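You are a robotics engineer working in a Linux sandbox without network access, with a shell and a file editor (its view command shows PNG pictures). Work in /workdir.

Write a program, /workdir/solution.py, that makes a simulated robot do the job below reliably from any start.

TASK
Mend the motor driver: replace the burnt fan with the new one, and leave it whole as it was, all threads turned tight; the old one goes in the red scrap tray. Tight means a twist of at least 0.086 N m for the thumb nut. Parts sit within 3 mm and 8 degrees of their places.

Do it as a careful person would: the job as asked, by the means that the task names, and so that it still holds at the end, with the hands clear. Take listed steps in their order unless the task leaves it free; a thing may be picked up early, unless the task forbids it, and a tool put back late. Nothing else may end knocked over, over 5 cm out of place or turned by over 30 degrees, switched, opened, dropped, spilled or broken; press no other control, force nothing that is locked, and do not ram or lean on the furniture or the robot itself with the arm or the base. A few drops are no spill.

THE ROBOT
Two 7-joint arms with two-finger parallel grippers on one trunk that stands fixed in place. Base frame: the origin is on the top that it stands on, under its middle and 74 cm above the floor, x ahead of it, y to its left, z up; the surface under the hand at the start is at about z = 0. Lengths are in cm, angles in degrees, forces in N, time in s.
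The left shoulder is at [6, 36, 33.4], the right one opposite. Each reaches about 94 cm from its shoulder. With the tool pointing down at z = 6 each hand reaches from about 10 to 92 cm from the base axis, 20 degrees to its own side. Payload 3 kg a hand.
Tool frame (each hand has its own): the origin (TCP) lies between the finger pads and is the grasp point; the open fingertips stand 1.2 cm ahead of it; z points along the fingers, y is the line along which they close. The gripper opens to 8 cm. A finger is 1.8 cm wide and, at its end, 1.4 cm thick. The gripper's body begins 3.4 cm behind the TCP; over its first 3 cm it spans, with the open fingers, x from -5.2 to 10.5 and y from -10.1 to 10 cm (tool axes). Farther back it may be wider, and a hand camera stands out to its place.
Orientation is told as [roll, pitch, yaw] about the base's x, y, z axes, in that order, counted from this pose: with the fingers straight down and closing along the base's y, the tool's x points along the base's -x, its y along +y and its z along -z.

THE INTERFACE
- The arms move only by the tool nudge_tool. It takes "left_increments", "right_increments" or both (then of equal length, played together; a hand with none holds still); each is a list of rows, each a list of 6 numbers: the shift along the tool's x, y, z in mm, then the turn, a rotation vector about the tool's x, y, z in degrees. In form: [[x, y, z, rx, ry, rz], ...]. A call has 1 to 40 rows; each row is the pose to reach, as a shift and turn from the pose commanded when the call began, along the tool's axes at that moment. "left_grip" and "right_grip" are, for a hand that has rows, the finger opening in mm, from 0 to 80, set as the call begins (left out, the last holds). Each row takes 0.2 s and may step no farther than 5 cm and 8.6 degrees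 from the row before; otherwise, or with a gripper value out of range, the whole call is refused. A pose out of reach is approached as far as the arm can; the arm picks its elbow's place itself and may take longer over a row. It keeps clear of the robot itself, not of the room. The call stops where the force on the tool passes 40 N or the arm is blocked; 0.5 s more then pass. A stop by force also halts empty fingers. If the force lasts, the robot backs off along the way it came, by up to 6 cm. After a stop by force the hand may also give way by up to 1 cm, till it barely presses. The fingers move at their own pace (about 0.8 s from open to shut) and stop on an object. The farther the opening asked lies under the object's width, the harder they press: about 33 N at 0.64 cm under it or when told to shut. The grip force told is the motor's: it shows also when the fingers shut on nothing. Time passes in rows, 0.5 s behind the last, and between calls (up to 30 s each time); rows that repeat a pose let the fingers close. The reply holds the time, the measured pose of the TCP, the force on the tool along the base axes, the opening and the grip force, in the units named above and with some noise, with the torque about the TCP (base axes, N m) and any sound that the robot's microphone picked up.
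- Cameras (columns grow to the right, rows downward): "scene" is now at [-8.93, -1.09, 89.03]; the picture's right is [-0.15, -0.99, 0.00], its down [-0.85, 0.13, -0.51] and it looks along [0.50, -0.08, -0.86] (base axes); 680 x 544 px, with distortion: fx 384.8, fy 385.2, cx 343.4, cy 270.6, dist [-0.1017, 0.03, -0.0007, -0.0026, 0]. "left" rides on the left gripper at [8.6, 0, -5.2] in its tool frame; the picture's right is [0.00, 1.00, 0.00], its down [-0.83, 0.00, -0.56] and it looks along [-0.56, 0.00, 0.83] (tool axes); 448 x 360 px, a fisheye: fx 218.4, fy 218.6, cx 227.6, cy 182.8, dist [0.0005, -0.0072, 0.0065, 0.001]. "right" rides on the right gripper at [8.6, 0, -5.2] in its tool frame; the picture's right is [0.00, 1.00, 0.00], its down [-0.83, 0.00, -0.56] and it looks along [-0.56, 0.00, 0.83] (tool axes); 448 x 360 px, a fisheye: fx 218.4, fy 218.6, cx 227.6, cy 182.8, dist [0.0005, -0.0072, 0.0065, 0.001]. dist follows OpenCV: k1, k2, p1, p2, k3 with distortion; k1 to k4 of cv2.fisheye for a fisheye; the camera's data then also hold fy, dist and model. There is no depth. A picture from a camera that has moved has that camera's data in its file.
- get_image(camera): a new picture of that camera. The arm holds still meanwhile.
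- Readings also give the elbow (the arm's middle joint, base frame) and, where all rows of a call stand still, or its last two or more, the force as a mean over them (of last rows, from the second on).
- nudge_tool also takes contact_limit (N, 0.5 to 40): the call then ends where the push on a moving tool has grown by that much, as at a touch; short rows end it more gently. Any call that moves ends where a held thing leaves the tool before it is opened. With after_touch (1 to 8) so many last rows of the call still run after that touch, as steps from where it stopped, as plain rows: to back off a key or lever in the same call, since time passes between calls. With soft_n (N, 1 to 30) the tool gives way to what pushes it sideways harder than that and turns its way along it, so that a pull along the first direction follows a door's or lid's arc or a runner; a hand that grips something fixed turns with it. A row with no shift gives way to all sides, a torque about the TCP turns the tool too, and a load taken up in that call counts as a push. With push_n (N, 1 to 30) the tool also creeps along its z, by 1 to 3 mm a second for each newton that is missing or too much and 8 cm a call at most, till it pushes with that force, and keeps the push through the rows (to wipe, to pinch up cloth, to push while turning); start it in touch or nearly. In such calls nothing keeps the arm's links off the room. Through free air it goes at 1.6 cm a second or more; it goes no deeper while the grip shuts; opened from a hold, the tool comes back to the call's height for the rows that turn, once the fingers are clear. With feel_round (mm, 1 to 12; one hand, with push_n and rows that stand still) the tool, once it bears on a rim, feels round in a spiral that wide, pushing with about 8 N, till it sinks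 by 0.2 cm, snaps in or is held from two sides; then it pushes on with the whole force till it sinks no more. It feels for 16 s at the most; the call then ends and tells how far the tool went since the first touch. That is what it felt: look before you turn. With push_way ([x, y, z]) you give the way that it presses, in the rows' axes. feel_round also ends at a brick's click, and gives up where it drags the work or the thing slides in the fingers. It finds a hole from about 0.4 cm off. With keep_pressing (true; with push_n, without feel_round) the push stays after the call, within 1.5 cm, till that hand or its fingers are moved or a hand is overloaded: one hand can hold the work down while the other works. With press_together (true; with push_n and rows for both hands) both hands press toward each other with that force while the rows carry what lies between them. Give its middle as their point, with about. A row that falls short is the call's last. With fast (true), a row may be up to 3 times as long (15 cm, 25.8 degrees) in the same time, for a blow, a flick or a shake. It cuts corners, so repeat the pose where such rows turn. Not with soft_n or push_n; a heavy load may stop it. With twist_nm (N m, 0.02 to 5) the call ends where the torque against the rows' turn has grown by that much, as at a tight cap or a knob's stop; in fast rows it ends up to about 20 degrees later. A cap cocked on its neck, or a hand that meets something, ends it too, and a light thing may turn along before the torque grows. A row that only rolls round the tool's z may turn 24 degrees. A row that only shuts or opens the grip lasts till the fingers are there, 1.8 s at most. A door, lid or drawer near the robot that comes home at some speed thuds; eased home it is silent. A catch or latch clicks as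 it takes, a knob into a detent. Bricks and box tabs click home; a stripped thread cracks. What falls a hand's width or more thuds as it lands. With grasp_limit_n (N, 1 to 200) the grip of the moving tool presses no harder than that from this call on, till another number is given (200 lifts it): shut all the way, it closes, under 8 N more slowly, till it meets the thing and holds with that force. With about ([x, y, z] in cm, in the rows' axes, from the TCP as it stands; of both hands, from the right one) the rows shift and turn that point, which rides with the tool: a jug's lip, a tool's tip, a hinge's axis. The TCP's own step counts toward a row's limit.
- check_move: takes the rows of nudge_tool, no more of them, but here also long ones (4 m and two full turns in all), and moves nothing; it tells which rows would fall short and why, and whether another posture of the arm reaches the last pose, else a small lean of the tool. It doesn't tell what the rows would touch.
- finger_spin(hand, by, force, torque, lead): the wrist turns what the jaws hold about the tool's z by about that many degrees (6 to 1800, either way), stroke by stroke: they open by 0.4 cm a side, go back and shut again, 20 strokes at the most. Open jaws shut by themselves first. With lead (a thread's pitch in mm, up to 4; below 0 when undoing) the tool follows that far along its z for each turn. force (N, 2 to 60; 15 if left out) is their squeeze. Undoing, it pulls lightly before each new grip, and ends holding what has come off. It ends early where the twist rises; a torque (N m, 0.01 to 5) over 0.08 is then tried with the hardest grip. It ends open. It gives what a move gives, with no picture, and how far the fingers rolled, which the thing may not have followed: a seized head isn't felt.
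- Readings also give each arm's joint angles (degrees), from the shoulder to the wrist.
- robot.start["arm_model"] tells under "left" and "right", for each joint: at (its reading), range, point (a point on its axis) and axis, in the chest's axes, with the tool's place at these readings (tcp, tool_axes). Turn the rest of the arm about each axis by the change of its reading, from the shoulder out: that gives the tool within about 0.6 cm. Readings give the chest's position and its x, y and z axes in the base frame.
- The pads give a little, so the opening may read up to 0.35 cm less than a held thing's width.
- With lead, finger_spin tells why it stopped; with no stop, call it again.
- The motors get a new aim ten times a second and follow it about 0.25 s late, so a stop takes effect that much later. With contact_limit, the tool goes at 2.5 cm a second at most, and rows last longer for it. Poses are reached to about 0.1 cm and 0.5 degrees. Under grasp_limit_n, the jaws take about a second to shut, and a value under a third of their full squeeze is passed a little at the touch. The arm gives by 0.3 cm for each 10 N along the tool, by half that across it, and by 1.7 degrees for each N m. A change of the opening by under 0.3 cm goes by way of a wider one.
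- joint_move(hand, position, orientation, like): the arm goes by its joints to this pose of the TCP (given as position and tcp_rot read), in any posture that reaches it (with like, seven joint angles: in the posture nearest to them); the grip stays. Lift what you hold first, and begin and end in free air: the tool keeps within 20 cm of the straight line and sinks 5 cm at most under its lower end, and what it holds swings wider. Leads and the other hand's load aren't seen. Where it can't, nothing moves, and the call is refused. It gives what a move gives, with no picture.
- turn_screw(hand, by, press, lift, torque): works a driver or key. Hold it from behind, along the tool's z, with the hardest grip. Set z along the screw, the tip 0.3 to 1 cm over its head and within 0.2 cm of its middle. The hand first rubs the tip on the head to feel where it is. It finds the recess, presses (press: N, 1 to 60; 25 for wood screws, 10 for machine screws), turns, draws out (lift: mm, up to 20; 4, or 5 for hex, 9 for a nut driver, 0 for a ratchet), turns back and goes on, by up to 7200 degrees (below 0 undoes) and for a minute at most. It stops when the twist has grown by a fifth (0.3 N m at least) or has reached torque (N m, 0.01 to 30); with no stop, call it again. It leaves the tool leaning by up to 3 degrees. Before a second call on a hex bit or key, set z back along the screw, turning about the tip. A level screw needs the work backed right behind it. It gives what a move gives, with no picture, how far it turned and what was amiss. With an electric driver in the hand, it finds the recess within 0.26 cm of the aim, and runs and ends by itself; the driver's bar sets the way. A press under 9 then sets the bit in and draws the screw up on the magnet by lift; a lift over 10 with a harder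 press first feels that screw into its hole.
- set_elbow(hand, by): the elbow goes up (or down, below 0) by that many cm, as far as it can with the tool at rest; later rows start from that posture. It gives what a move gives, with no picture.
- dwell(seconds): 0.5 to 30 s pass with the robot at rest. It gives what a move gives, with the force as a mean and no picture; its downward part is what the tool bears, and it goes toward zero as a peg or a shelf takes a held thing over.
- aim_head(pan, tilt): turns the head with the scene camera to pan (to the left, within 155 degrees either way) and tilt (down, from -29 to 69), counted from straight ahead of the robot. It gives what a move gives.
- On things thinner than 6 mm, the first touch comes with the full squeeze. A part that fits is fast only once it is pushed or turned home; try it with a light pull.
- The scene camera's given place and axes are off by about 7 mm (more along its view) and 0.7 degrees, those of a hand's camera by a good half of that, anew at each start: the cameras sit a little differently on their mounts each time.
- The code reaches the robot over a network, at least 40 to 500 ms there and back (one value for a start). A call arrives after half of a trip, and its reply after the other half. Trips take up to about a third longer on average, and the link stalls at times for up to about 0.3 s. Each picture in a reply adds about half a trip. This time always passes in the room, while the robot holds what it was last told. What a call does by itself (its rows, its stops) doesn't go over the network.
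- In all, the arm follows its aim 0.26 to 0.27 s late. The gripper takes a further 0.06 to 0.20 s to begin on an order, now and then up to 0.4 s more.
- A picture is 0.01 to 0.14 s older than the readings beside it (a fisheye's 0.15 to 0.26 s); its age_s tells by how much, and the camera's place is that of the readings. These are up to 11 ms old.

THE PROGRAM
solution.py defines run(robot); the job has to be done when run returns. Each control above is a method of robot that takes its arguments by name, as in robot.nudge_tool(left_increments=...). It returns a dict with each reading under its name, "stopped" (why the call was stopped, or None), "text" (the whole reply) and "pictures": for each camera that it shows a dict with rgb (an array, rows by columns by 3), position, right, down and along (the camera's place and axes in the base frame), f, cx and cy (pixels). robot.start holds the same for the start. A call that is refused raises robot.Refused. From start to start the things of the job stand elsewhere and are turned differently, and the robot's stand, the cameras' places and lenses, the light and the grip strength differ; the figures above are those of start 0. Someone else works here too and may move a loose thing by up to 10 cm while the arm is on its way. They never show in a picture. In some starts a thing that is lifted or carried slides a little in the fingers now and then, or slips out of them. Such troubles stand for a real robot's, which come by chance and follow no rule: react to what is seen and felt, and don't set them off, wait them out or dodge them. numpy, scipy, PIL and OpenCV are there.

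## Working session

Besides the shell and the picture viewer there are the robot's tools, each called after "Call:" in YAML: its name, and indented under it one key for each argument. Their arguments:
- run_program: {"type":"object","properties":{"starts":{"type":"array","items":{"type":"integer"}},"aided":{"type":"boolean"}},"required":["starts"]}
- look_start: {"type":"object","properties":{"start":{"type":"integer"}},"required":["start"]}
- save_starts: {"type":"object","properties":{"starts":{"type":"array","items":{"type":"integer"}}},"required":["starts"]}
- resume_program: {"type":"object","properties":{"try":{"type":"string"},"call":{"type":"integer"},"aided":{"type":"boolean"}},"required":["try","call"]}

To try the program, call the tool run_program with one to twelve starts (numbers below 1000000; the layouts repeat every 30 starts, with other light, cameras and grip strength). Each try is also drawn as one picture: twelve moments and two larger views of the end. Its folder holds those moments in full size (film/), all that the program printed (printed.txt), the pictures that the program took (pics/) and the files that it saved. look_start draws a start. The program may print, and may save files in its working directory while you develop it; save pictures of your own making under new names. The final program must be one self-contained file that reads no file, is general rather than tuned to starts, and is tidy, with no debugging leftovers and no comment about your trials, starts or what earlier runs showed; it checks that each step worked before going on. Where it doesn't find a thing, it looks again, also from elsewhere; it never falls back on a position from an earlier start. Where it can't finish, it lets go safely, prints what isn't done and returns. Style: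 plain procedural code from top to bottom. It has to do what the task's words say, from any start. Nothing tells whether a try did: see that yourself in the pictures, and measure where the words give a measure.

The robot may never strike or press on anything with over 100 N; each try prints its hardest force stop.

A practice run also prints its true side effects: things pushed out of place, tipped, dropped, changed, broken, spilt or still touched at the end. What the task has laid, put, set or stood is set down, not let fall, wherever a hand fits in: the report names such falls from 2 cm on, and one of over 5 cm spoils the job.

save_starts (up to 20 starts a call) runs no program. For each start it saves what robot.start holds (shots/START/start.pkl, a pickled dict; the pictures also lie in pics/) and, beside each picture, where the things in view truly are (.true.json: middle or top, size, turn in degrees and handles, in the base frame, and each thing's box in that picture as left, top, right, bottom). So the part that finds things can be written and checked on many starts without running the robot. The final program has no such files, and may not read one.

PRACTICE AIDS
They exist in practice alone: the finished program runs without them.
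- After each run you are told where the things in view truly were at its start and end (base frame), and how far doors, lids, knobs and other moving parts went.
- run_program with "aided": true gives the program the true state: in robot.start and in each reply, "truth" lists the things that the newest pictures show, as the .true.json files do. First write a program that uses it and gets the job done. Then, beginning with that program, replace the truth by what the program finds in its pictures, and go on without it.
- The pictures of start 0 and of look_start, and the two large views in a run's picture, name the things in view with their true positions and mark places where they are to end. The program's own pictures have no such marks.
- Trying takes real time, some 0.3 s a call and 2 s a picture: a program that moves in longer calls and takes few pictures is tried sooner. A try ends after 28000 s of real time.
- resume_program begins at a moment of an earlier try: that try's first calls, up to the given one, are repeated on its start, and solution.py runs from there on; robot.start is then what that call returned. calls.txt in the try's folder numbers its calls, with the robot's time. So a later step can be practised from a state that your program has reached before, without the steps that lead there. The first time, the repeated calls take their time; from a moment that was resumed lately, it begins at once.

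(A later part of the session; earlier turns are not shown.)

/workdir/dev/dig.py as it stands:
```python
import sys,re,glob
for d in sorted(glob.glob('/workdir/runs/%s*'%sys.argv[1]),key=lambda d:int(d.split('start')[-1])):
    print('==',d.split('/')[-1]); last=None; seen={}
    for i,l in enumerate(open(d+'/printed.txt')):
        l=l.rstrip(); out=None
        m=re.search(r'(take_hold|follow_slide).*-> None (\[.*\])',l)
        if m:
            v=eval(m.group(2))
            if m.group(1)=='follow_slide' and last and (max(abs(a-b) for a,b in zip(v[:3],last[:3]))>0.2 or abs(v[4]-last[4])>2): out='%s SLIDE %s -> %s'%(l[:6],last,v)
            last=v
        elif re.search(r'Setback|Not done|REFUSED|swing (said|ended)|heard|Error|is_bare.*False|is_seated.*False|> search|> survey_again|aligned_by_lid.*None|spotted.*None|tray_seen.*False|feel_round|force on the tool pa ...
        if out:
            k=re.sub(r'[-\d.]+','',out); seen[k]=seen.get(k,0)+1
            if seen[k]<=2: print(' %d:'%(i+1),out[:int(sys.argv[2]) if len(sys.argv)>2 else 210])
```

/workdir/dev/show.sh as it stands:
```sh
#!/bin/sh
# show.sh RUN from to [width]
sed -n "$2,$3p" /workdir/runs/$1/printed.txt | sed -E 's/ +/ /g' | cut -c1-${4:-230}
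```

Call:
run_program:
  starts: [8,18,19,0,11,20,21,22,23,25,26,27]
  aided: true

```text
start 8: the program ran to its end; ended at 1280 s after 519 calls; force stops 0; side effects: none; picture: runs/028_start8/film.png
truly, at the start (base frame, cm): new fan middle [12.1, 23.3, 1.0], turned -167.0 degrees; dust filter middle [27.1, 6.3, 7.4], turned -90.0 degrees; fan guard middle [27.1, 6.3, 8.3], turned -90.0 degrees; thumb nut middle [25.1, 8.3, 9.5], turned -90.0 degrees; thumb nut middle [29.1, 4.3, 9.5], turned -90.0 degrees; burnt fan middle [26.7, 6.3, 6.0], turned -90.0 degrees; red scrap tray top [23.9, -13.4, 0.4], turned -107.0 degrees; motor driver leaflet middle [48.7, -3.8, 13.3], turned -92.0 degrees; spares tray middle [29.7, 35.1, 0.7], turned -79.0 degrees; scrap tray middle [23.9, -13.4, 1.5], turned -107.0 degrees
truly, at the end (base frame, cm): new fan middle [26.9, 6.4, 6.0], turned -89.0 degrees; dust filter middle [27.3, 6.4, 7.4], turned -89.0 degrees; fan guard middle [27.3, 6.4, 8.3], turned -89.0 degrees; thumb nut middle [25.2, 8.4, 9.5], turned 63.0 degrees; thumb nut middle [29.3, 4.4, 9.5], turned 87.0 degrees; burnt fan middle [23.5, -13.4, 1.4], turned -77.0 degrees; red scrap tray top [23.9, -13.4, 0.4], turned -107.0 degrees
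truly, parts that move: new fan rotor turns from 0 (shut) to 360 (open) degrees: -0 at the start, -10.6 to -0 on the way, -10.6 at the end; burnt fan rotor turns from 0 (shut) to 360 (open) degrees: 0 at the start, 0 to 0 on the way, 0 at the end

start 18: the program ran to its end; ended at 5386 s after 3820 calls; force stops 0; side effects: none; picture: runs/028_start18/film.png
truly, at the start (base frame, cm): new fan middle [34.8, 32.1, 1.0], turned -148.0 degrees; dust filter middle [27.1, -3.7, 7.4], turned -90.0 degrees; fan guard middle [27.1, -3.7, 8.3], turned -90.0 degrees; thumb nut middle [25.1, -1.7, 9.5], turned -90.0 degrees; thumb nut middle [29.1, -5.7, 9.5], turned -90.0 degrees; burnt fan middle [26.7, -3.7, 6.0], turned -90.0 degrees; red scrap tray top [21.8, -29.5, 0.4], turned -81.0 degrees; motor driver leaflet middle [49.4, -14.7, 13.3], turned -77.0 degrees; new fan rotor middle [35.0, 31.7, 1.0], turned to -0.0 degrees (shut 0.0, open 360.0); scrap tray middle [21.8, -29.5, 1.5], turned -81.0 degrees; spares tray middle [27.4, 26.3, 0.7], turned -61.0 degrees; motor driver middle [26.0, -1.2, 4.8], turned -90.0 degrees
truly, at the end (base frame, cm): new fan middle [34.8, 32.1, 1.0], turned -148.0 degrees; dust filter middle [16.1, 4.1, 0.5], turned -90.0 degrees; fan guard middle [32.0, -20.0, 0.5], turned -90.0 degrees; thumb nut middle [16.0, -4.0, 0.7], turned 89.0 degrees; thumb nut middle [28.0, -13.9, 0.7], turned 179.0 degrees; burnt fan middle [20.0, -13.6, 1.0], turned 180.0 degrees; red scrap tray top [21.8, -29.5, 0.4], turned -81.0 degrees
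truly, parts that move: new fan rotor turns from 0 (shut) to 360 (open) degrees: -0 at the start, -0 to -0 on the way, -0 at the end; burnt fan rotor turns from 0 (shut) to 360 (open) degrees: 0 at the start, -0.1 to 0 on the way, -0.1 at the end

start 19: the program ran to its end; ended at 1399 s after 489 calls; force stops 0; side effects: none; picture: runs/028_start19/film.png
truly, at the start (base frame, cm): new fan middle [33.2, 23.1, 1.0], turned 160.0 degrees; dust filter middle [32.1, 6.3, 7.4], turned -90.0 degrees; fan guard middle [32.1, 6.3, 8.3], turned -90.0 degrees; thumb nut middle [30.1, 8.3, 9.5], turned -90.0 degrees; thumb nut middle [34.1, 4.3, 9.5], turned -90.0 degrees; burnt fan middle [31.7, 6.3, 6.0], turned -90.0 degrees; red scrap tray top [30.0, -19.8, 0.4], turned -103.0 degrees; motor driver leaflet middle [52.0, -6.0, 13.3], turned -89.0 degrees; spares tray middle [36.0, 34.9, 0.7], turned -86.0 degrees; new fan rotor middle [33.1, 22.7, 1.0], turned to 0.0 degrees (shut 0.0, open 360.0); scrap tray middle [30.0, -19.8, 1.5], turned -103.0 degrees; motor driver middle [31.0, 8.8, 4.8], turned -90.0 degrees
truly, at the end (base frame, cm): new fan middle [31.7, 6.3, 6.0], turned -91.0 degrees; dust filter middle [32.1, 6.3, 7.4], turned -91.0 degrees; fan guard middle [32.1, 6.3, 8.3], turned -91.0 degrees; thumb nut middle [30.1, 8.4, 9.5], turned 78.0 degrees; thumb nut middle [34.0, 4.3, 9.5], turned -163.0 degrees; burnt fan middle [29.6, -19.6, 1.4], turned -103.0 degrees; red scrap tray top [30.0, -19.8, 0.4], turned -103.0 degrees
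truly, parts that move: new fan rotor turns from 0 (shut) to 360 (open) degrees: 0 at the start, -9.8 to 0.1 on the way, -9.8 at the end; burnt fan rotor turns from 0 (shut) to 360 (open) degrees: 0 at the start, 0 to 0 on the way, 0 at the end

start 0: the program ran to its end; ended at 1370 s after 538 calls; force stops 0; side effects: none; picture: runs/028_start0/film.png
truly, at the start (base frame, cm): new fan middle [21.9, 11.7, 1.0], turned 51.0 degrees; dust filter middle [27.1, -3.7, 7.4], turned -90.0 degrees; fan guard middle [27.1, -3.7, 8.3], turned -90.0 degrees; thumb nut middle [25.1, -1.7, 9.5], turned -90.0 degrees; thumb nut middle [29.1, -5.7, 9.5], turned -90.0 degrees; burnt fan middle [26.7, -3.7, 6.0], turned -90.0 degrees; red scrap tray top [26.2, -28.9, 0.4], turned -84.0 degrees; motor driver leaflet middle [47.8, -6.3, 13.3], turned -92.0 degrees; motor driver middle [26.0, -1.2, 4.8], turned -90.0 degrees; new fan rotor middle [21.6, 12.0, 1.0], turned to -0.0 degrees (shut 0.0, open 360.0); spares tray middle [25.6, 25.4, 0.7], turned -65.0 degrees; scrap tray middle [26.2, -28.9, 1.5], turned -84.0 degrees
truly, at the end (base frame, cm): new fan middle [26.8, -3.7, 6.0], turned -90.0 degrees; dust filter middle [27.2, -3.7, 7.4], turned -90.0 degrees; fan guard middle [27.2, -3.7, 8.3], turned -90.0 degrees; thumb nut middle [25.1, -1.6, 9.5], turned 59.0 degrees; thumb nut middle [29.1, -5.6, 9.5], turned 47.0 degrees; burnt fan middle [25.8, -28.8, 1.4], turned -113.0 degrees; red scrap tray top [26.2, -28.9, 0.4], turned -84.0 degrees
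truly, parts that move: new fan rotor turns from 0 (shut) to 360 (open) degrees: -0 at the start, -0 to 9.3 on the way, 9.2 at the end; burnt fan rotor turns from 0 (shut) to 360 (open) degrees: 0 at the start, 0 to 0 on the way, 0 at the end

start 11: the program ran to its end; ended at 1323 s after 507 calls; force stops 0; side effects: none; picture: runs/028_start11/film.png
truly, at the start (base frame, cm): new fan middle [9.3, 20.4, 1.0], turned 49.0 degrees; dust filter middle [27.1, -3.7, 7.4], turned -90.0 degrees; fan guard middle [27.1, -3.7, 8.3], turned -90.0 degrees; thumb nut middle [25.1, -1.7, 9.5], turned -90.0 degrees; thumb nut middle [29.1, -5.7, 9.5], turned -90.0 degrees; burnt fan middle [26.7, -3.7, 6.0], turned -90.0 degrees; red scrap tray top [23.5, -22.0, 0.4], turned -62.0 degrees; motor driver leaflet middle [49.9, 5.5, 13.3], turned -73.0 degrees; scrap tray middle [23.5, -22.0, 1.5], turned -62.0 degrees
truly, at the end (base frame, cm): new fan middle [26.7, -3.6, 6.0], turned -90.0 degrees; dust filter middle [27.1, -3.6, 7.4], turned -90.0 degrees; fan guard middle [27.1, -3.6, 8.3], turned -90.0 degrees; thumb nut middle [25.1, -1.6, 9.5], turned 63.0 degrees; thumb nut middle [29.0, -5.6, 9.5], turned 61.0 degrees; burnt fan middle [23.0, -22.0, 1.4], turned -91.0 degrees; red scrap tray top [23.5, -22.0, 0.4], turned -62.0 degrees
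truly, parts that move: new fan rotor turns from 0 (shut) to 360 (open) degrees: -0 at the start, -21.9 to -0 on the way, -21.9 at the end; burnt fan rotor turns from 0 (shut) to 360 (open) degrees: 0 at the start, 0 to 0 on the way, 0 at the end

start 20: the program ran to its end; ended at 1313 s after 526 calls; force stops 0; side effects: none; picture: runs/028_start20/film.png
truly, at the start (base frame, cm): new fan middle [23.3, 20.8, 1.4], turned -72.0 degrees; dust filter middle [27.1, -3.7, 7.4], turned -90.0 degrees; fan guard middle [27.1, -3.7, 8.3], turned -90.0 degrees; thumb nut middle [25.1, -1.7, 9.5], turned -90.0 degrees; thumb nut middle [29.1, -5.7, 9.5], turned -90.0 degrees; burnt fan middle [26.7, -3.7, 6.0], turned -90.0 degrees; red scrap tray top [21.8, -21.7, 0.4], turned -86.0 degrees; motor driver leaflet middle [47.2, -8.9, 13.3], turned -83.0 degrees; scrap tray middle [21.8, -21.7, 1.5], turned -86.0 degrees; motor driver middle [26.0, -1.2, 4.8], turned -90.0 degrees; new fan rotor middle [23.7, 20.9, 1.4], turned to 0.0 degrees (shut 0.0, open 360.0); spares tray middle [23.8, 18.5, 0.7], turned -61.0 degrees
truly, at the end (base frame, cm): new fan middle [26.7, -3.6, 6.0], turned -90.0 degrees; dust filter middle [27.1, -3.6, 7.4], turned -90.0 degrees; fan guard middle [27.2, -3.6, 8.3], turned -90.0 degrees; thumb nut middle [25.1, -1.6, 9.5], turned 61.0 degrees; thumb nut middle [29.1, -5.6, 9.5], turned 62.0 degrees; burnt fan middle [21.3, -21.7, 1.4], turned -86.0 degrees; red scrap tray top [21.8, -21.7, 0.4], turned -86.0 degrees
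truly, parts that move: new fan rotor turns from 0 (shut) to 360 (open) degrees: 0 at the start, -2.7 to 0.1 on the way, -2.7 at the end; burnt fan rotor turns from 0 (shut) to 360 (open) degrees: -0 at the start, -0 to -0 on the way, -0 at the end

start 21: the program ran to its end; ended at 1327 s after 509 calls; force stops 0; side effects: none; picture: runs/028_start21/film.png
truly, at the start (base frame, cm): new fan middle [23.6, 23.5, 1.4], turned -71.0 degrees; dust filter middle [27.1, -3.7, 7.4], turned -90.0 degrees; fan guard middle [27.1, -3.7, 8.3], turned -90.0 degrees; thumb nut middle [25.1, -1.7, 9.5], turned -90.0 degrees; thumb nut middle [29.1, -5.7, 9.5], turned -90.0 degrees; burnt fan middle [26.7, -3.7, 6.0], turned -90.0 degrees; red scrap tray top [30.9, -25.5, 0.4], turned -88.0 degrees; motor driver leaflet middle [52.1, -9.1, 13.3], turned -84.0 degrees; scrap tray middle [30.9, -25.5, 1.5], turned -88.0 degrees; motor driver middle [26.0, -1.2, 4.8], turned -90.0 degrees
truly, at the end (base frame, cm): new fan middle [26.7, -3.7, 6.0], turned -90.0 degrees; dust filter middle [27.1, -3.7, 7.4], turned -90.0 degrees; fan guard middle [27.2, -3.7, 8.3], turned -90.0 degrees; thumb nut middle [25.1, -1.7, 9.5], turned 54.0 degrees; thumb nut middle [29.1, -5.7, 9.5], turned 91.0 degrees; burnt fan middle [30.5, -25.6, 1.4], turned -87.0 degrees; red scrap tray top [30.9, -25.5, 0.4], turned -88.0 degrees
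truly, parts that move: new fan rotor turns from 0 (shut) to 360 (open) degrees: -0 at the start, -0.7 to 0.3 on the way, -0.7 at the end; burnt fan rotor turns from 0 (shut) to 360 (open) degrees: -0 at the start, -0 to -0 on the way, -0 at the end

start 22: the program ran to its end; ended at 1338 s after 479 calls; force stops 0; side effects: none; picture: runs/028_start22/film.png
truly, at the start (base frame, cm): new fan middle [38.3, 11.6, 1.0], turned -127.0 degrees; dust filter middle [27.1, 6.3, 7.4], turned -90.0 degrees; fan guard middle [27.1, 6.3, 8.3], turned -90.0 degrees; thumb nut middle [25.1, 8.3, 9.5], turned -90.0 degrees; thumb nut middle [29.1, 4.3, 9.5], turned -90.0 degrees; burnt fan middle [26.7, 6.3, 6.0], turned -90.0 degrees; red scrap tray top [31.0, -22.0, 0.4], turned -70.0 degrees; motor driver leaflet middle [56.1, 6.3, 13.3], turned -89.0 degrees; new fan rotor middle [38.6, 11.3, 1.0], turned to -0.0 degrees (shut 0.0, open 360.0); scrap tray middle [31.0, -22.0, 1.5], turned -70.0 degrees
truly, at the end (base frame, cm): new fan middle [26.7, 6.4, 6.0], turned -91.0 degrees; dust filter middle [27.1, 6.4, 7.4], turned -90.0 degrees; fan guard middle [27.1, 6.4, 8.3], turned -90.0 degrees; thumb nut middle [25.1, 8.4, 9.5], turned 65.0 degrees; thumb nut middle [29.0, 4.4, 9.5], turned -128.0 degrees; burnt fan middle [30.5, -21.9, 1.4], turned -100.0 degrees; red scrap tray top [31.0, -22.0, 0.4], turned -70.0 degrees
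truly, parts that move: new fan rotor turns from 0 (shut) to 360 (open) degrees: -0 at the start, -3.8 to 0.2 on the way, -3.8 at the end; burnt fan rotor turns from 0 (shut) to 360 (open) degrees: 0 at the start, 0 to 0 on the way, 0 at the end

start 23: the program ran to its end; ended at 1367 s after 557 calls; force stops 0; side effects: none; picture: runs/028_start23/film.png
truly, at the start (base frame, cm): new fan middle [18.1, 13.0, 1.0], turned -82.0 degrees; dust filter middle [32.1, 1.3, 7.4], turned -90.0 degrees; fan guard middle [32.1, 1.3, 8.3], turned -90.0 degrees; thumb nut middle [30.1, 3.3, 9.5], turned -90.0 degrees; thumb nut middle [34.1, -0.7, 9.5], turned -90.0 degrees; burnt fan middle [31.7, 1.3, 6.0], turned -90.0 degrees; red scrap tray top [30.7, -18.5, 0.4], turned -56.0 degrees; motor driver leaflet middle [54.4, -9.4, 13.3], turned -91.0 degrees; spares tray middle [31.0, 31.7, 0.7], turned -99.0 degrees
truly, at the end (base frame, cm): new fan middle [31.8, 1.4, 6.0], turned -90.0 degrees; dust filter middle [32.1, 1.4, 7.4], turned -90.0 degrees; fan guard middle [32.1, 1.4, 8.3], turned -90.0 degrees; thumb nut middle [30.1, 3.4, 9.5], turned 70.0 degrees; thumb nut middle [34.1, -0.6, 9.5], turned 55.0 degrees; burnt fan middle [30.2, -18.6, 1.4], turned -86.0 degrees; red scrap tray top [30.7, -18.5, 0.4], turned -56.0 degrees
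truly, parts that move: new fan rotor turns from 0 (shut) to 360 (open) degrees: -0 at the start, -2.5 to 2.7 on the way, 2.6 at the end; burnt fan rotor turns from 0 (shut) to 360 (open) degrees: 0 at the start, 0 to 0 on the way, 0 at the end

start 25: the program ran to its end; ended at 1322 s after 461 calls; force stops 0; side effects: none; picture: runs/028_start25/film.png
truly, at the start (base frame, cm): new fan middle [35.9, 12.4, 1.0], turned 93.0 degrees; dust filter middle [32.1, -3.7, 7.4], turned -90.0 degrees; fan guard middle [32.1, -3.7, 8.3], turned -90.0 degrees; thumb nut middle [30.1, -1.7, 9.5], turned -90.0 degrees; thumb nut middle [34.1, -5.7, 9.5], turned -90.0 degrees; burnt fan middle [31.7, -3.7, 6.0], turned -90.0 degrees; red scrap tray top [28.9, -24.7, 0.4], turned -72.0 degrees; motor driver leaflet middle [54.5, 2.1, 13.3], turned -80.0 degrees; scrap tray middle [28.9, -24.7, 1.5], turned -72.0 degrees; motor driver middle [31.0, -1.2, 4.8], turned -90.0 degrees; new fan rotor middle [35.5, 12.4, 1.0], turned to 0.0 degrees (shut 0.0, open 360.0)
truly, at the end (base frame, cm): new fan middle [31.7, -3.7, 6.0], turned -90.0 degrees; dust filter middle [32.2, -3.6, 7.4], turned -90.0 degrees; fan guard middle [32.2, -3.6, 8.3], turned -90.0 degrees; thumb nut middle [30.1, -1.6, 9.5], turned 55.0 degrees; thumb nut middle [34.1, -5.6, 9.5], turned 58.0 degrees; burnt fan middle [28.4, -24.8, 1.4], turned -102.0 degrees; red scrap tray top [28.9, -24.7, 0.4], turned -72.0 degrees
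truly, parts that move: new fan rotor turns from 0 (shut) to 360 (open) degrees: 0 at the start, -0.1 to 12.6 on the way, 12.5 at the end; burnt fan rotor turns from 0 (shut) to 360 (open) degrees: 0 at the start, 0 to 0 on the way, 0 at the end

start 26: the program ran to its end; ended at 1334 s after 529 calls; force stops 0; side effects: none; picture: runs/028_start26/film.png
truly, at the start (base frame, cm): new fan middle [31.7, 29.7, 1.4], turned -163.0 degrees; dust filter middle [32.1, 1.3, 7.4], turned -90.0 degrees; fan guard middle [32.1, 1.3, 8.3], turned -90.0 degrees; thumb nut middle [30.1, 3.3, 9.5], turned -90.0 degrees; thumb nut middle [34.1, -0.7, 9.5], turned -90.0 degrees; burnt fan middle [31.7, 1.3, 6.0], turned -90.0 degrees; red scrap tray top [28.2, -23.9, 0.4], turned -95.0 degrees; motor driver leaflet middle [52.6, 8.7, 13.3], turned -85.0 degrees
truly, at the end (base frame, cm): new fan middle [31.6, 1.4, 6.0], turned -91.0 degrees; dust filter middle [32.0, 1.4, 7.4], turned -91.0 degrees; fan guard middle [32.0, 1.4, 8.3], turned -91.0 degrees; thumb nut middle [30.0, 3.5, 9.5], turned -116.0 degrees; thumb nut middle [33.9, -0.6, 9.5], turned -97.0 degrees; burnt fan middle [27.7, -23.9, 1.4], turned -95.0 degrees; red scrap tray top [28.2, -23.9, 0.4], turned -95.0 degrees
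truly, parts that move: new fan rotor turns from 0 (shut) to 360 (open) degrees: 0 at the start, -8.1 to 0 on the way, -8.1 at the end; burnt fan rotor turns from 0 (shut) to 360 (open) degrees: 0 at the start, 0 to 0 on the way, 0 at the end

start 27: the program ran to its end; ended at 1313 s after 471 calls; force stops 0; side effects: none; picture: runs/028_start27/film.png
truly, at the start (base frame, cm): new fan middle [42.9, 10.9, 1.0], turned -173.0 degrees; dust filter middle [32.1, -8.7, 7.4], turned -90.0 degrees; fan guard middle [32.1, -8.7, 8.3], turned -90.0 degrees; thumb nut middle [30.1, -6.7, 9.5], turned -90.0 degrees; thumb nut middle [34.1, -10.7, 9.5], turned -90.0 degrees; burnt fan middle [31.7, -8.7, 6.0], turned -90.0 degrees; red scrap tray top [36.1, -35.5, 0.4], turned -119.0 degrees; motor driver leaflet middle [61.1, -12.5, 13.3], turned -87.0 degrees; scrap tray middle [36.1, -35.5, 1.5], turned -119.0 degrees; new fan rotor middle [43.0, 10.5, 1.0], turned to -0.0 degrees (shut 0.0, open 360.0); motor driver middle [31.0, -6.2, 4.8], turned -90.0 degrees
truly, at the end (base frame, cm): new fan middle [31.7, -8.7, 6.0], turned -90.0 degrees; dust filter middle [32.1, -8.7, 7.4], turned -90.0 degrees; fan guard middle [32.1, -8.7, 8.3], turned -90.0 degrees; thumb nut middle [30.1, -6.7, 9.5], turned 61.0 degrees; thumb nut middle [34.0, -10.7, 9.5], turned 53.0 degrees; burnt fan middle [35.7, -35.4, 1.4], turned -89.0 degrees; red scrap tray top [36.1, -35.5, 0.4], turned -119.0 degrees
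truly, parts that move: new fan rotor turns from 0 (shut) to 360 (open) degrees: -0 at the start, -0.9 to 19.5 on the way, 19.4 at the end; burnt fan rotor turns from 0 (shut) to 360 (open) degrees: 0 at the start, 0 to 0 on the way, 0 at the end
```

```bash
cd /workdir && python3 dev/dig.py 028 190
```

```text
== 028_start0
 165: Setback: the filter has slipped out of the fingers.
 167:  560 > search filter
 177:  580 is_seated pic filter -> False
 178:  580 is_seated pic filter -> False
 375:  886 swing ended the far nut has slipped out of the fingers at [29.19,-5.63,12.82,0.0,0.0,-0.1] j3 -1 gap 2.61 F[0.5, -0.5, -0.3] T0.02 goal [29.14,-5.65,12.87,0.37,0.1,-0.0]
 378: Setback: the far nut has slipped out of the fingers.
 381:  886 > search far nut
 393:  904 is_seated pic far nut -> False
 394:  904 is_seated pic far nut -> False
== 028_start8
== 028_start11
 243:    710 SLIDE [-0.3, 0.0, -1.65, 0.0, 15.0, 0.0] -> [-0.38, -0.01, -2.01, -0.0, 15.0, 0.0]
== 028_start18
 186:  641 REFUSED left [22.39,-28.88,13.0,-141.21,-0.1,-0.0] [ 76. 35. 0. 99. 0. 46. -65.]
 188:  641 REFUSED left [22.39,-28.88,15.0,-141.21,-0.1,-0.0] [ 76. 33. 0. 99. 0. 48. -65.]
 257:    715 SLIDE [0.01, 0.0, -1.71, 0.0, 0.1, 0.0] -> [-0.01, -0.0, -2.09, -0.0, 0.1, 0.0]
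 430:  923 REFUSED left [22.7,-29.14,13.0,-20.77,-0.1,-0.0] [76. 35. 0. 98. -0. 46. 55.]
 432:  923 REFUSED left [22.7,-29.14,15.0,-20.77,-0.1,-0.0] [76. 34. 0. 98. -0. 48. 55.]
 484:    973 SLIDE [0.01, 0.0, -1.69, 0.0, 0.1, 0.0] -> [-0.06, -0.0, -1.98, 0.0, 0.1, 0.0]
 861: Setback: the burnt fan doesn't stay where it is put.
 1094:   1639 SLIDE [0.0, 0.0, -1.67, 0.0, 0.0, 0.0] -> [-0.06, -0.0, -1.87, 0.0, -0.0, 0.0]
 1594: Setback: the burnt fan doesn't stay where it is put.
 2803:   3391 SLIDE [0.06, 0.0, -1.69, 0.0, -0.1, 0.0] -> [0.02, -0.01, -2.16, 0.0, -0.1, 0.0]
 3289:  3871 swing said heard: thud
 3290:  3871 travelled left [20.0,-13.98,13.0,-89.83,-0.0,0.0] -> True at [19.98,-13.95,13.01,-89.9,-0.1,0.0] j3 -1 gap 4.71 F[0.8, -0.1, -0.6] T-0.04 heard: thud
 3291:  3871 can_glide left [20.0,-13.98,1.68,-89.83,-0.0,0.0] -> True at [19.98,-13.95,13.01,-89.9,-0.1,0.0] j3 -1 gap 4.71 F[0.8, -0.1, -0.6] T-0.04 heard: thud
 3294: Setback: the burnt fan has slipped out of the fingers.
 3295:  3874 > search burnt fan
 3305:  3897 is_seated pic burnt fan -> False
 3306:  3897 is_seated pic burnt fan -> False
 4781: Not done: take off the burnt fan, put on the new fan, put on the filter, put on the guard, put on the far nut, put on the near nut, leave the driver
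== 028_start19
 102:    509 SLIDE [-0.0, 0.0, -1.45, 0.0, 0.0, 0.0] -> [-0.13, -0.02, -1.0, -0.0, -14.42, 0.27]
 106:    516 SLIDE [-0.13, -0.02, -1.0, -0.0, -14.42, 0.27] -> [0.75, -0.02, -1.76, -0.0, -14.42, 0.27]
 369: Setback: the near nut has slipped out of the fingers.
 373:  1127 > search near nut
 383:  1150 is_seated pic near nut -> False
 384:  1150 is_seated pic near nut -> False
== 028_start20
 282:    751 SLIDE [0.12, 0.0, -1.78, 0.0, -0.0, 0.0] -> [0.05, 0.0, -2.4, -0.0, -0.0, 0.0]
 307:  789 REFUSED left [12.06,-10.1,2.6,-0.56,-0.0,0.0] [ 75. 24. 6. 142. -10. 14. 89.]
 308:  790 REFUSED left [12.06,-10.1,2.6,-0.56,-0.0,0.0] [ 75. 24. 6. 142. -10. 14. 90.]
== 028_start21
== 028_start22
 186: Setback: the burnt fan has slipped out of the fingers.
== 028_start23
 159:    544 SLIDE [-0.01, 0.0, -1.39, 0.0, -0.1, 0.0] -> [-0.03, 0.0, -1.8, 0.0, -0.1, -0.0]
 195: Setback: the burnt fan met something on its way down.
 202:    601 SLIDE [-0.01, 0.01, -1.68, -0.0, 0.3, 0.0] -> [0.06, -0.01, -2.76, -0.01, -3.73, -0.32]
 433:  988 press 3 5 feel_round=3 -> 9.28 at [34.0,-0.61,10.65,0.2,0.1,-0.2] j3 -0 gap 1.96 F[-0.5, -1.3, 0.0] T-0.01 the left tool went since the first touch: [-0.06, 0.01, -0.01] / stopped in ro
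== 028_start25
== 028_start26
== 028_start27
```

View /workdir/runs/028_start18/film.png

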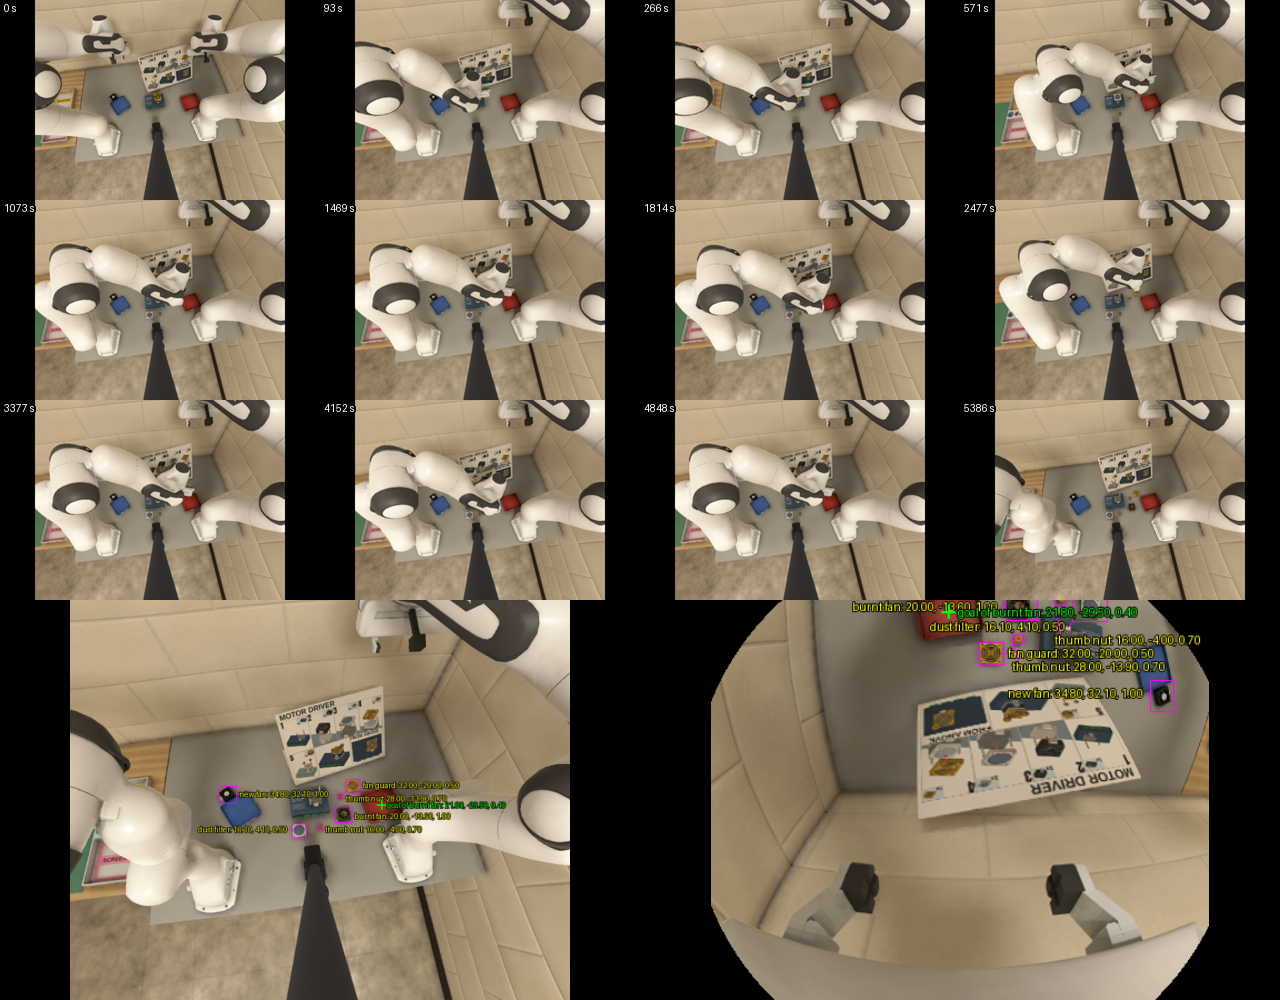

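```bash
cd /workdir && dev/show.sh 028_start18 180 330 210
```

```text
 634 glide left [27.13,-3.66,6.7,0.17,0.0,-0.0] 0.30 4 -> True at [27.1,-3.75,6.71,0.1,-0.2,0.1] j3 0 gap 6.20 F[-0.2, -0.2, -0.8] T0.04 
 636 set_grip left 0 -> None at [27.12,-3.66,6.71,0.1,-0.1,-0.4] j3 1 gap 4.92 F[0.6, -0.2, 0.2] T-0.02 
 636 take_hold left burnt fan [27.13,-3.66,5.0,0.17,0.0,-0.0] [0.0,0.0,1.7,0.0,0.0,0.0] -> None [0.01,0.0,-1.71,0.0,0.1,0.0]
 641 glide left [27.12,-3.66,12.81,0.1,-0.1,-0.4] 0.30 12 -> True at [27.13,-3.72,12.82,0.1,-0.1,-0.4] j3 1 gap 4.94 F[0.3, -0.1, -0.9] T0.01 
 641 > put_down 
 641 resting_place burnt fan -> [22.38,-28.89,0.4,-141.21,0.0,-0.0] 
 641 REFUSED left [22.39,-28.88,13.0,-141.21,-0.1,-0.0] [ 76. 35. 0. 99. 0. 46. -65.]
 641 route [[22, -29, 15, -141], [22, -29, 13, -141]] cpu 1.2 
 641 REFUSED left [22.39,-28.88,15.0,-141.21,-0.1,-0.0] [ 76. 33. 0. 99. 0. 48. -65.]
 641 route [[27, -4, 15, 0], [22, -29, 13, -141]] cpu 1.3 
 647 REFUSED left [22.39,-28.88,13.0,-141.21,-0.1,-0.0] [ 76. 35. 0. 99. 0. 46. -65.]
 647 route [[22, -29, 15, -141], [22, -29, 13, -141]] cpu 1.2 
 647 REFUSED left [22.39,-28.88,15.0,-141.21,-0.1,-0.0] [ 76. 33. 0. 99. 0. 48. -65.]
 647 route [[34, 0, 16, 0], [22, -29, 13, -141]] cpu 1.1 
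 651 REFUSED left [22.39,-28.88,13.0,-141.21,-0.1,-0.0] [ 76. 35. 0. 99. 0. 46. -65.]
 651 route [[22, -29, 15, -141], [22, -29, 13, -141]] cpu 1.1 
 651 REFUSED left [22.39,-28.88,15.0,-141.21,-0.1,-0.0] [ 76. 33. 0. 99. 0. 48. -65.]
 651 route [[34, 0, 16, 0], [22, -29, 13, -141]] cpu 1.2 
 654 REFUSED left [22.39,-28.88,13.0,-141.21,-0.1,-0.0] [ 76. 35. 0. 99. 0. 46. -65.]
 654 route [[34, 0, 16, 0], [22, -29, 13, -141]] cpu 1.0 
 657 REFUSED left [22.39,-28.88,13.0,-141.21,-0.1,-0.0] [ 76. 35. 0. 99. 0. 46. -65.]
 657 travelled left [22.39,-28.88,13.0,-141.21,-0.1,-0.0] -> False at [33.97,0.01,15.96,0.4,-0.2,0.1] j3 -3 gap 4.94 F[-0.3, 0.4, -0.3] T0.01 
 657 resting_place burnt fan -> [22.38,-28.89,0.4,-171.21,0.0,-0.0] 
 657 REFUSED left [22.39,-28.89,13.0,-171.21,-0.1,-0.0] [ 76. 35. 0. 99. 0. 46. -95.]
 657 route [[22, -29, 15, -171], [22, -29, 13, -171]] cpu 1.2 
 657 REFUSED left [22.39,-28.89,15.0,-171.21,-0.1,-0.0] [ 76. 33. 0. 99. 0. 48. -95.]
 657 route [[34, 0, 16, 0], [22, -29, 13, -171]] cpu 0.8 
 662 REFUSED left [22.39,-28.89,13.0,-171.21,-0.1,-0.0] [ 76. 35. 0. 99. 0. 46. -95.]
 662 route [[34, 0, 16, 0], [22, -29, 13, -171]] cpu 0.8 
 664 REFUSED left [22.39,-28.89,13.0,-171.21,-0.1,-0.0] [ 76. 35. 0. 99. 0. 46. -95.]
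 664 route [[34, 0, 16, 0], [22, -29, 13, -171]] cpu 1.2 
 666 REFUSED left [22.39,-28.89,13.0,-171.21,-0.1,-0.0] [ 76. 35. 0. 99. 0. 46. -95.]
 666 route [[34, 0, 16, 0], [22, -29, 13, -171]] cpu 1.1 
 669 REFUSED left [22.39,-28.89,13.0,-171.21,-0.1,-0.0] [ 76. 35. 0. 99. 0. 46. -95.]
 669 route [[34, 0, 16, 0], [22, -29, 13, -171]] cpu 1.1 
 671 REFUSED left [22.39,-28.89,13.0,-171.21,-0.1,-0.0] [ 76. 35. 0. 99. 0. 46. -95.]
 671 route [[34, 0, 16, 0], [22, -29, 13, -171]] cpu 1.1 
 673 REFUSED left [22.39,-28.89,13.0,-171.21,-0.1,-0.0] [ 76. 35. 0. 99. 0. 46. -95.]
 673 travelled left [22.39,-28.89,13.0,-171.21,-0.1,-0.0] -> False at [33.97,0.01,15.96,0.4,-0.2,0.1] j3 -3 gap 4.94 F[1.0, 0.2, -0.2] T0.02 
 673 resting_place burnt fan -> [21.09,-27.06,0.4,-111.21,0.0,-0.0] 
 673 REFUSED left [21.09,-27.05,13.0,-111.21,-0.1,-0.0] [ 77. 32. 0. 105. 0. 43. -35.]
 673 route [[21, -27, 15, -111], [21, -27, 13, -111]] cpu 0.9 
 673 REFUSED left [21.09,-27.05,15.0,-111.21,-0.1,-0.0] [ 77. 30. 0. 105. 0. 45. -35.]
 673 route [[34, 0, 16, 0], [21, -27, 13, -111]] cpu 0.9 
 678 REFUSED left [21.09,-27.05,13.0,-111.21,-0.1,-0.0] [ 77. 32. 0. 105. 0. 43. -35.]
 678 route [[34, 0, 16, 0], [21, -27, 13, -111]] cpu 1.0 
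 681 REFUSED left [21.09,-27.05,13.0,-111.21,-0.1,-0.0] [ 77. 32. 0. 105. 0. 43. -35.]
 681 route [[34, 0, 16, 0], [21, -27, 13, -111]] cpu 1.2 
 683 REFUSED left [21.09,-27.05,13.0,-111.21,-0.1,-0.0] [ 77. 32. 0. 105. 0. 43. -35.]
 683 route [[34, 0, 16, 0], [21, -27, 13, -111]] cpu 1.1 
 685 REFUSED left [21.09,-27.05,13.0,-111.21,-0.1,-0.0] [ 77. 32. 0. 105. 0. 43. -35.]
 685 route [[34, 0, 16, 0], [21, -27, 13, -111]] cpu 1.0 
 688 REFUSED left [21.09,-27.05,13.0,-111.21,-0.1,-0.0] [ 77. 32. 0. 105. 0. 43. -35.]
 688 route [[34, 0, 16, 0], [21, -27, 13, -111]] cpu 1.0 
 690 REFUSED left [21.09,-27.05,13.0,-111.21,-0.1,-0.0] [ 77. 32. 0. 105. 0. 43. -35.]
 690 travelled left [21.09,-27.05,13.0,-111.21,-0.1,-0.0] -> False at [33.97,0.01,15.96,0.4,-0.2,0.1] j3 -3 gap 4.94 F[-1.6, -0.1, 0.3] T0.01 
 690 resting_place burnt fan -> [22.54,-29.88,0.4,158.79,-0.0,-0.0] 
 690 REFUSED left [22.55,-29.88,13.0,158.79,-0.1,-0.0] [ 76. 37. 0. 96. 0. 47. -125.]
 690 route [[23, -30, 15, 159], [23, -30, 13, 159]] cpu 1.1 
 690 REFUSED left [22.55,-29.88,15.0,158.79,-0.1,-0.0] [ 76. 35. 0. 96. 0. 49. -125.]
 690 route [[34, 0, 16, 0], [23, -30, 13, 159]] cpu 1.1 
 696 REFUSED left [22.55,-29.88,13.0,158.79,-0.1,-0.0] [ 76. 37. 0. 96. 0. 47. -125.]
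 696 route [[34, 0, 16, 0], [23, -30, 13, 159]] cpu 0.8 
 698 REFUSED left [22.55,-29.88,13.0,158.79,-0.1,-0.0] [ 76. 37. 0. 96. 0. 47. -125.]
 698 route [[34, 0, 16, 0], [23, -30, 13, 159]] cpu 1.2 
 700 REFUSED left [22.55,-29.88,13.0,158.79,-0.1,-0.0] [ 76. 37. 0. 96. 0. 47. -125.]
 700 route [[34, 0, 16, 0], [23, -30, 13, 159]] cpu 1.2 
 702 REFUSED left [22.55,-29.88,13.0,158.79,-0.1,-0.0] [ 76. 37. 0. 96. 0. 47. -125.]
 702 route [[34, 0, 16, 0], [23, -30, 13, 159]] cpu 1.1 
 705 REFUSED left [22.55,-29.88,13.0,158.79,-0.1,-0.0] [ 76. 37. 0. 96. 0. 47. -125.]
 705 route [[34, 0, 16, 0], [23, -30, 13, 159]] cpu 1.2 
 707 REFUSED left [22.55,-29.88,13.0,158.79,-0.1,-0.0] [ 76. 37. 0. 96. 0. 47. -125.]
 707 travelled left [22.55,-29.88,13.0,158.79,-0.1,-0.0] -> False at [33.97,0.01,15.96,0.4,-0.2,0.1] j3 -3 gap 4.94 F[0.3, -0.5, -0.7] T-0.01 
 707 resting_place burnt fan -> [32.0,14.0,0.0,0.17,0.0,0.0] 
 713 travelled left [31.99,14.0,13.0,0.17,-0.1,0.0] -> True at [31.96,14.01,13.02,0.4,-0.2,0.1] j3 0 gap 4.94 F[-0.5, -0.4, -0.5] T0.02 
 713 can_glide left [31.99,14.0,1.71,0.17,-0.1,0.0] -> True at [31.96,14.01,13.02,0.4,-0.2,0.1] j3 0 gap 4.94 F[-0.5, -0.4, -0.5] T0.02 
 715 picture 25 left burnt fan (31.6, 14.0, 11.9) y-90.0 t1
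 715 follow_slide pic -> None [-0.01,-0.0,-2.09,-0.0,0.1,0.0]
 715 is_bare pic [32.0,14.0,0.0,0.17,0.0,0.0] -> True 
 720 glide left [32.01,14.0,4.09,0.17,-0.1,-0.0] touch=4 -> True at [31.98,14.03,4.03,-0.1,-0.2,0.0] j3 -0 gap 4.94 F[-0.5, 0.4, 0.0] T0.04 
 721 picture 26 left burnt fan (31.6, 14.0, 2.9) y-90.0 t1
 721 follow_slide pic -> None [-0.02,-0.0,-2.09,-0.0,0.1,0.0]
 724 glide left [32.01,14.0,2.59,0.17,-0.1,-0.0] touch=4 -> True at [32.02,13.95,2.69,0.4,-0.1,-0.4] j3 1 gap 4.94 F[-0.2, 0.9, -0.2] T0.0 
 726 glide left [32.01,14.0,1.49,0.17,-0.1,-0.0] 0.08 2.50 -> False at [32.03,13.9,2.15,-0.1,-0.1,0.1] j3 -0 gap 4.94 F[0.7, -0.5, 1.0] T-0.02 stopped in row 9 (left hand): the force on the tool changed by as m
 727 set_grip left 6.00 -> None at [32.03,13.9,2.15,-0.1,-0.1,0.1] j3 -0 gap 6.01 F[0.3, -0.1, -0.4] T0.02 
 733 rise left 13.00 -> None at [31.99,13.94,12.94,-0.1,-0.1,0.1] j3 1 gap 6.01 F[-0.7, -0.3, 0.0] T0.01 
 734 picture 27 left burnt fan (31.6, 13.9, 1.0) y-90.0 t0
 734 likeliest pic burnt fan 0.15 -> ([31.97,13.91,-0.0,0.03,0.0,-0.0] 0.89) 
 734 spotted pic burnt fan 0.15 -> [31.97,13.91,-0.0,0.03,0.0,-0.0] 
 734 > pick_up burnt fan
 734 is_on_studs burnt fan -> False 
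 734 best_grip burnt fan () -> (left [0.0,0.0,1.7,0.0,0.0,0.0] 6.20) 
 738 travelled left [31.97,13.91,13.0,0.03,0.0,-0.0] -> True at [32.01,13.94,13.06,-0.1,-0.1,0.1] j3 1 gap 6.01 F[0.5, 0.4, -0.2] T0.02 
 739 set_grip left 6.20 -> None at [32.0,13.95,13.04,-0.1,-0.1,0.1] j3 1 gap 6.19 F[-0.4, 0.0, -0.5] T-0.01 
 740 picture 28 left 
 740 tray_seen pic spares tray -> True [27.29,26.33,-0.0,29.03,-0.0,0.0]
 740 likeliest pic burnt fan 0.15 -> ([31.99,13.92,0.0,0.03,-0.0,0.0] 0.89) 
 740 spotted pic burnt fan 0.15 -> [31.99,13.92,0.0,0.03,-0.0,0.0] 
 740 best_grip burnt fan () -> (left [0.0,0.0,1.7,0.0,0.0,0.0] 6.20) 
 740 can_glide left [31.99,13.92,1.7,0.03,-0.0,0.0] -> True at [32.0,13.95,13.05,-0.1,-0.1,0.1] j3 1 gap 6.19 F[0.7, 0.1, 0.0] T0.02 
 746 settle left [31.99,13.92,13.0,0.03,-0.0,0.0] -> None at [32.02,13.93,13.13,-0.1,-0.1,0.1] j3 1 gap 6.19 F[0.2, -0.2, 0.8] T-0.02 
 750 glide left [31.99,13.92,4.5,0.03,-0.0,0.0] -> True at [31.92,13.86,4.51,-0.1,-0.1,0.1] j3 0 gap 6.19 F[0.0, -1.0, 0.2] T-0.02 
 751 picture 29 left 
 756 settle left [32.02,13.91,4.0,-0.01,-0.0,0.0] -> None at [32.04,13.93,4.04,-0.1,-0.1,0.1] j3 0 gap 6.19 F[0.4, 0.5, 0.4] T0.02 
 759 glide left [32.02,13.91,1.7,-0.01,-0.0,0.0] 0.30 4 -> True at [31.98,13.86,1.62,-0.1,-0.1,0.1] j3 -1 gap 6.19 F[0.9, -0.2, 0.4] T-0.02 
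 760 set_grip left 0 -> None at [31.98,13.86,1.64,-0.1,-0.1,0.1] j3 -1 gap 4.93 F[-0.6, -1.4, 0.1] T-0.01 
 760 take_hold left burnt fan [32.02,13.91,0.0,-0.01,-0.0,0.0] [0.0,0.0,1.7,0.0,0.0,0.0] -> None [0.04,0.0,-1.64,0.0,0.1,0.0]
 766 glide left [31.98,13.86,13.0,-0.1,-0.1,0.1] touch=12 -> True at [31.97,13.98,12.96,-0.1,-0.1,0.1] j3 2 gap 4.93 F[-0.6, 0.1, 0.2] T0.01 
 766 > put_down 
 766 resting_place burnt fan -> [22.38,-28.89,0.4,-141.21,0.0,-0.0] 
 766 route [[32, 14, 19, 0], [22, -29, 13, -141]] cpu 2.4 
 771 REFUSED left [22.42,-28.86,13.0,-141.21,-0.1,-0.0] [ 76. 35. 0. 99. 0. 46. -66.]
 771 route [[22, -29, 15, -141], [22, -29, 13, -141]] cpu 1.1 
 771 REFUSED left [22.42,-28.86,15.0,-141.21,-0.1,-0.0] [ 76. 33. 0. 99. 0. 48. -65.]
 771 route [[24, -16, 16, -141], [22, -29, 13, -141]] cpu 1.9 
 778 REFUSED left [22.42,-28.86,13.0,-141.21,-0.1,-0.0] [ 76. 35. 0. 99. 0. 46. -66.]
 778 route [[22, -29, 15, -141], [22, -29, 13, -141]] cpu 1.0 
 778 REFUSED left [22.42,-28.86,15.0,-141.21,-0.1,-0.0] [ 76. 33. 0. 99. 0. 48. -65.]
 778 route [[24, -16, 16, -141], [22, -29, 13, -141]] cpu 1.0 
 782 REFUSED left [22.42,-28.86,13.0,-141.21,-0.1,-0.0] [ 76. 35. 0. 99. 0. 46. -66.]
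 782 route [[24, -16, 16, -141], [22, -29, 13, -141]] cpu 1.1 
 784 REFUSED left [22.42,-28.86,13.0,-141.21,-0.1,-0.0] [ 76. 35. 0. 99. 0. 46. -66.]
 784 route [[24, -16, 16, -141], [22, -29, 13, -141]] cpu 0.9 
 786 REFUSED left [22.42,-28.86,13.0,-141.21,-0.1,-0.0] [ 76. 35. 0. 99. 0. 46. -66.]
 786 route [[24, -16, 16, -141], [22, -29, 13, -141]] cpu 0.8 
 788 REFUSED left [22.42,-28.86,13.0,-141.21,-0.1,-0.0] [ 76. 35. 0. 99. 0. 46. -66.]
 788 travelled left [22.42,-28.86,13.0,-141.21,-0.1,-0.0] -> False at [24.06,-16.01,15.98,-140.9,0.0,-0.2] j3 3 gap 4.93 F[0.5, 0.2, -0.5] T-0.02 
 788 resting_place burnt fan -> [22.38,-28.89,0.4,-171.21,0.0,-0.0] 
 788 REFUSED left [22.42,-28.88,13.0,-171.21,-0.1,-0.0] [ 76. 35. 0. 99. 0. 46. -96.]
 788 route [[22, -29, 15, -171], [22, -29, 13, -171]] cpu 0.8 
 788 REFUSED left [22.42,-28.88,15.0,-171.21,-0.1,-0.0] [ 76. 33. 0. 99. 0. 48. -96.]
 788 route [[24, -16, 16, -141], [22, -29, 13, -171]] cpu 1.0 
 793 REFUSED left [22.42,-28.88,13.0,-171.21,-0.1,-0.0] [ 76. 35. 0. 99. 0. 46. -96.]
 793 route [[24, -16, 16, -141], [22, -29, 13, -171]] cpu 0.8 
 795 REFUSED left [22.42,-28.88,13.0,-171.21,-0.1,-0.0] [ 76. 35. 0. 99. 0. 46. -96.]
 795 route [[24, -16, 16, -141], [22, -29, 13, -171]] cpu 0.9 
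 797 REFUSED left [22.42,-28.88,13.0,-171.21,-0.1,-0.0] [ 76. 35. 0. 99. 0. 46. -96.]
 797 route [[24, -16, 16, -141], [22, -29, 13, -171]] cpu 0.9 
 799 REFUSED left [22.42,-28.88,13.0,-171.21,-0.1,-0.0] [ 76. 35. 0. 99. 0. 46. -96.]
 799 route [[24, -16, 16, -141], [22, -29, 13, -171]] cpu 0.7 
 801 REFUSED left [22.42,-28.88,13.0,-171.21,-0.1,-0.0] [ 76. 35. 0. 99. 0. 46. -96.]
 801 route [[24, -16, 16, -141], [22, -29, 13, -171]] cpu 0.8 
 803 REFUSED left [22.42,-28.88,13.0,-171.21,-0.1,-0.0] [ 76. 35. 0. 99. 0. 46. -96.]
 803 travelled left [22.42,-28.88,13.0,-171.21,-0.1,-0.0] -> False at [24.06,-16.01,15.98,-140.9,0.0,-0.2] j3 3 gap 4.93 F[0.7, 0.3, 0.9] T0.04 
 803 resting_place burnt fan -> [21.09,-27.06,0.4,-111.21,0.0,-0.0] 
 803 REFUSED left [21.1,-27.02,13.0,-111.21,-0.1,-0.0] [ 77. 32. 0. 105. 0. 43. -35.]
 803 route [[21, -27, 15, -111], [21, -27, 13, -111]] cpu 0.9 
 803 REFUSED left [21.1,-27.02,15.0,-111.21,-0.1,-0.0] [ 77. 30. 0. 105. 0. 45. -35.]
 803 route [[24, -16, 16, -141], [21, -27, 13, -111]] cpu 0.8 
 808 REFUSED left [21.1,-27.02,13.0,-111.21,-0.1,-0.0] [ 77. 32. 0. 105. 0. 43. -35.]
 808 route [[24, -16, 16, -141], [21, -27, 13, -111]] cpu 0.9 
```

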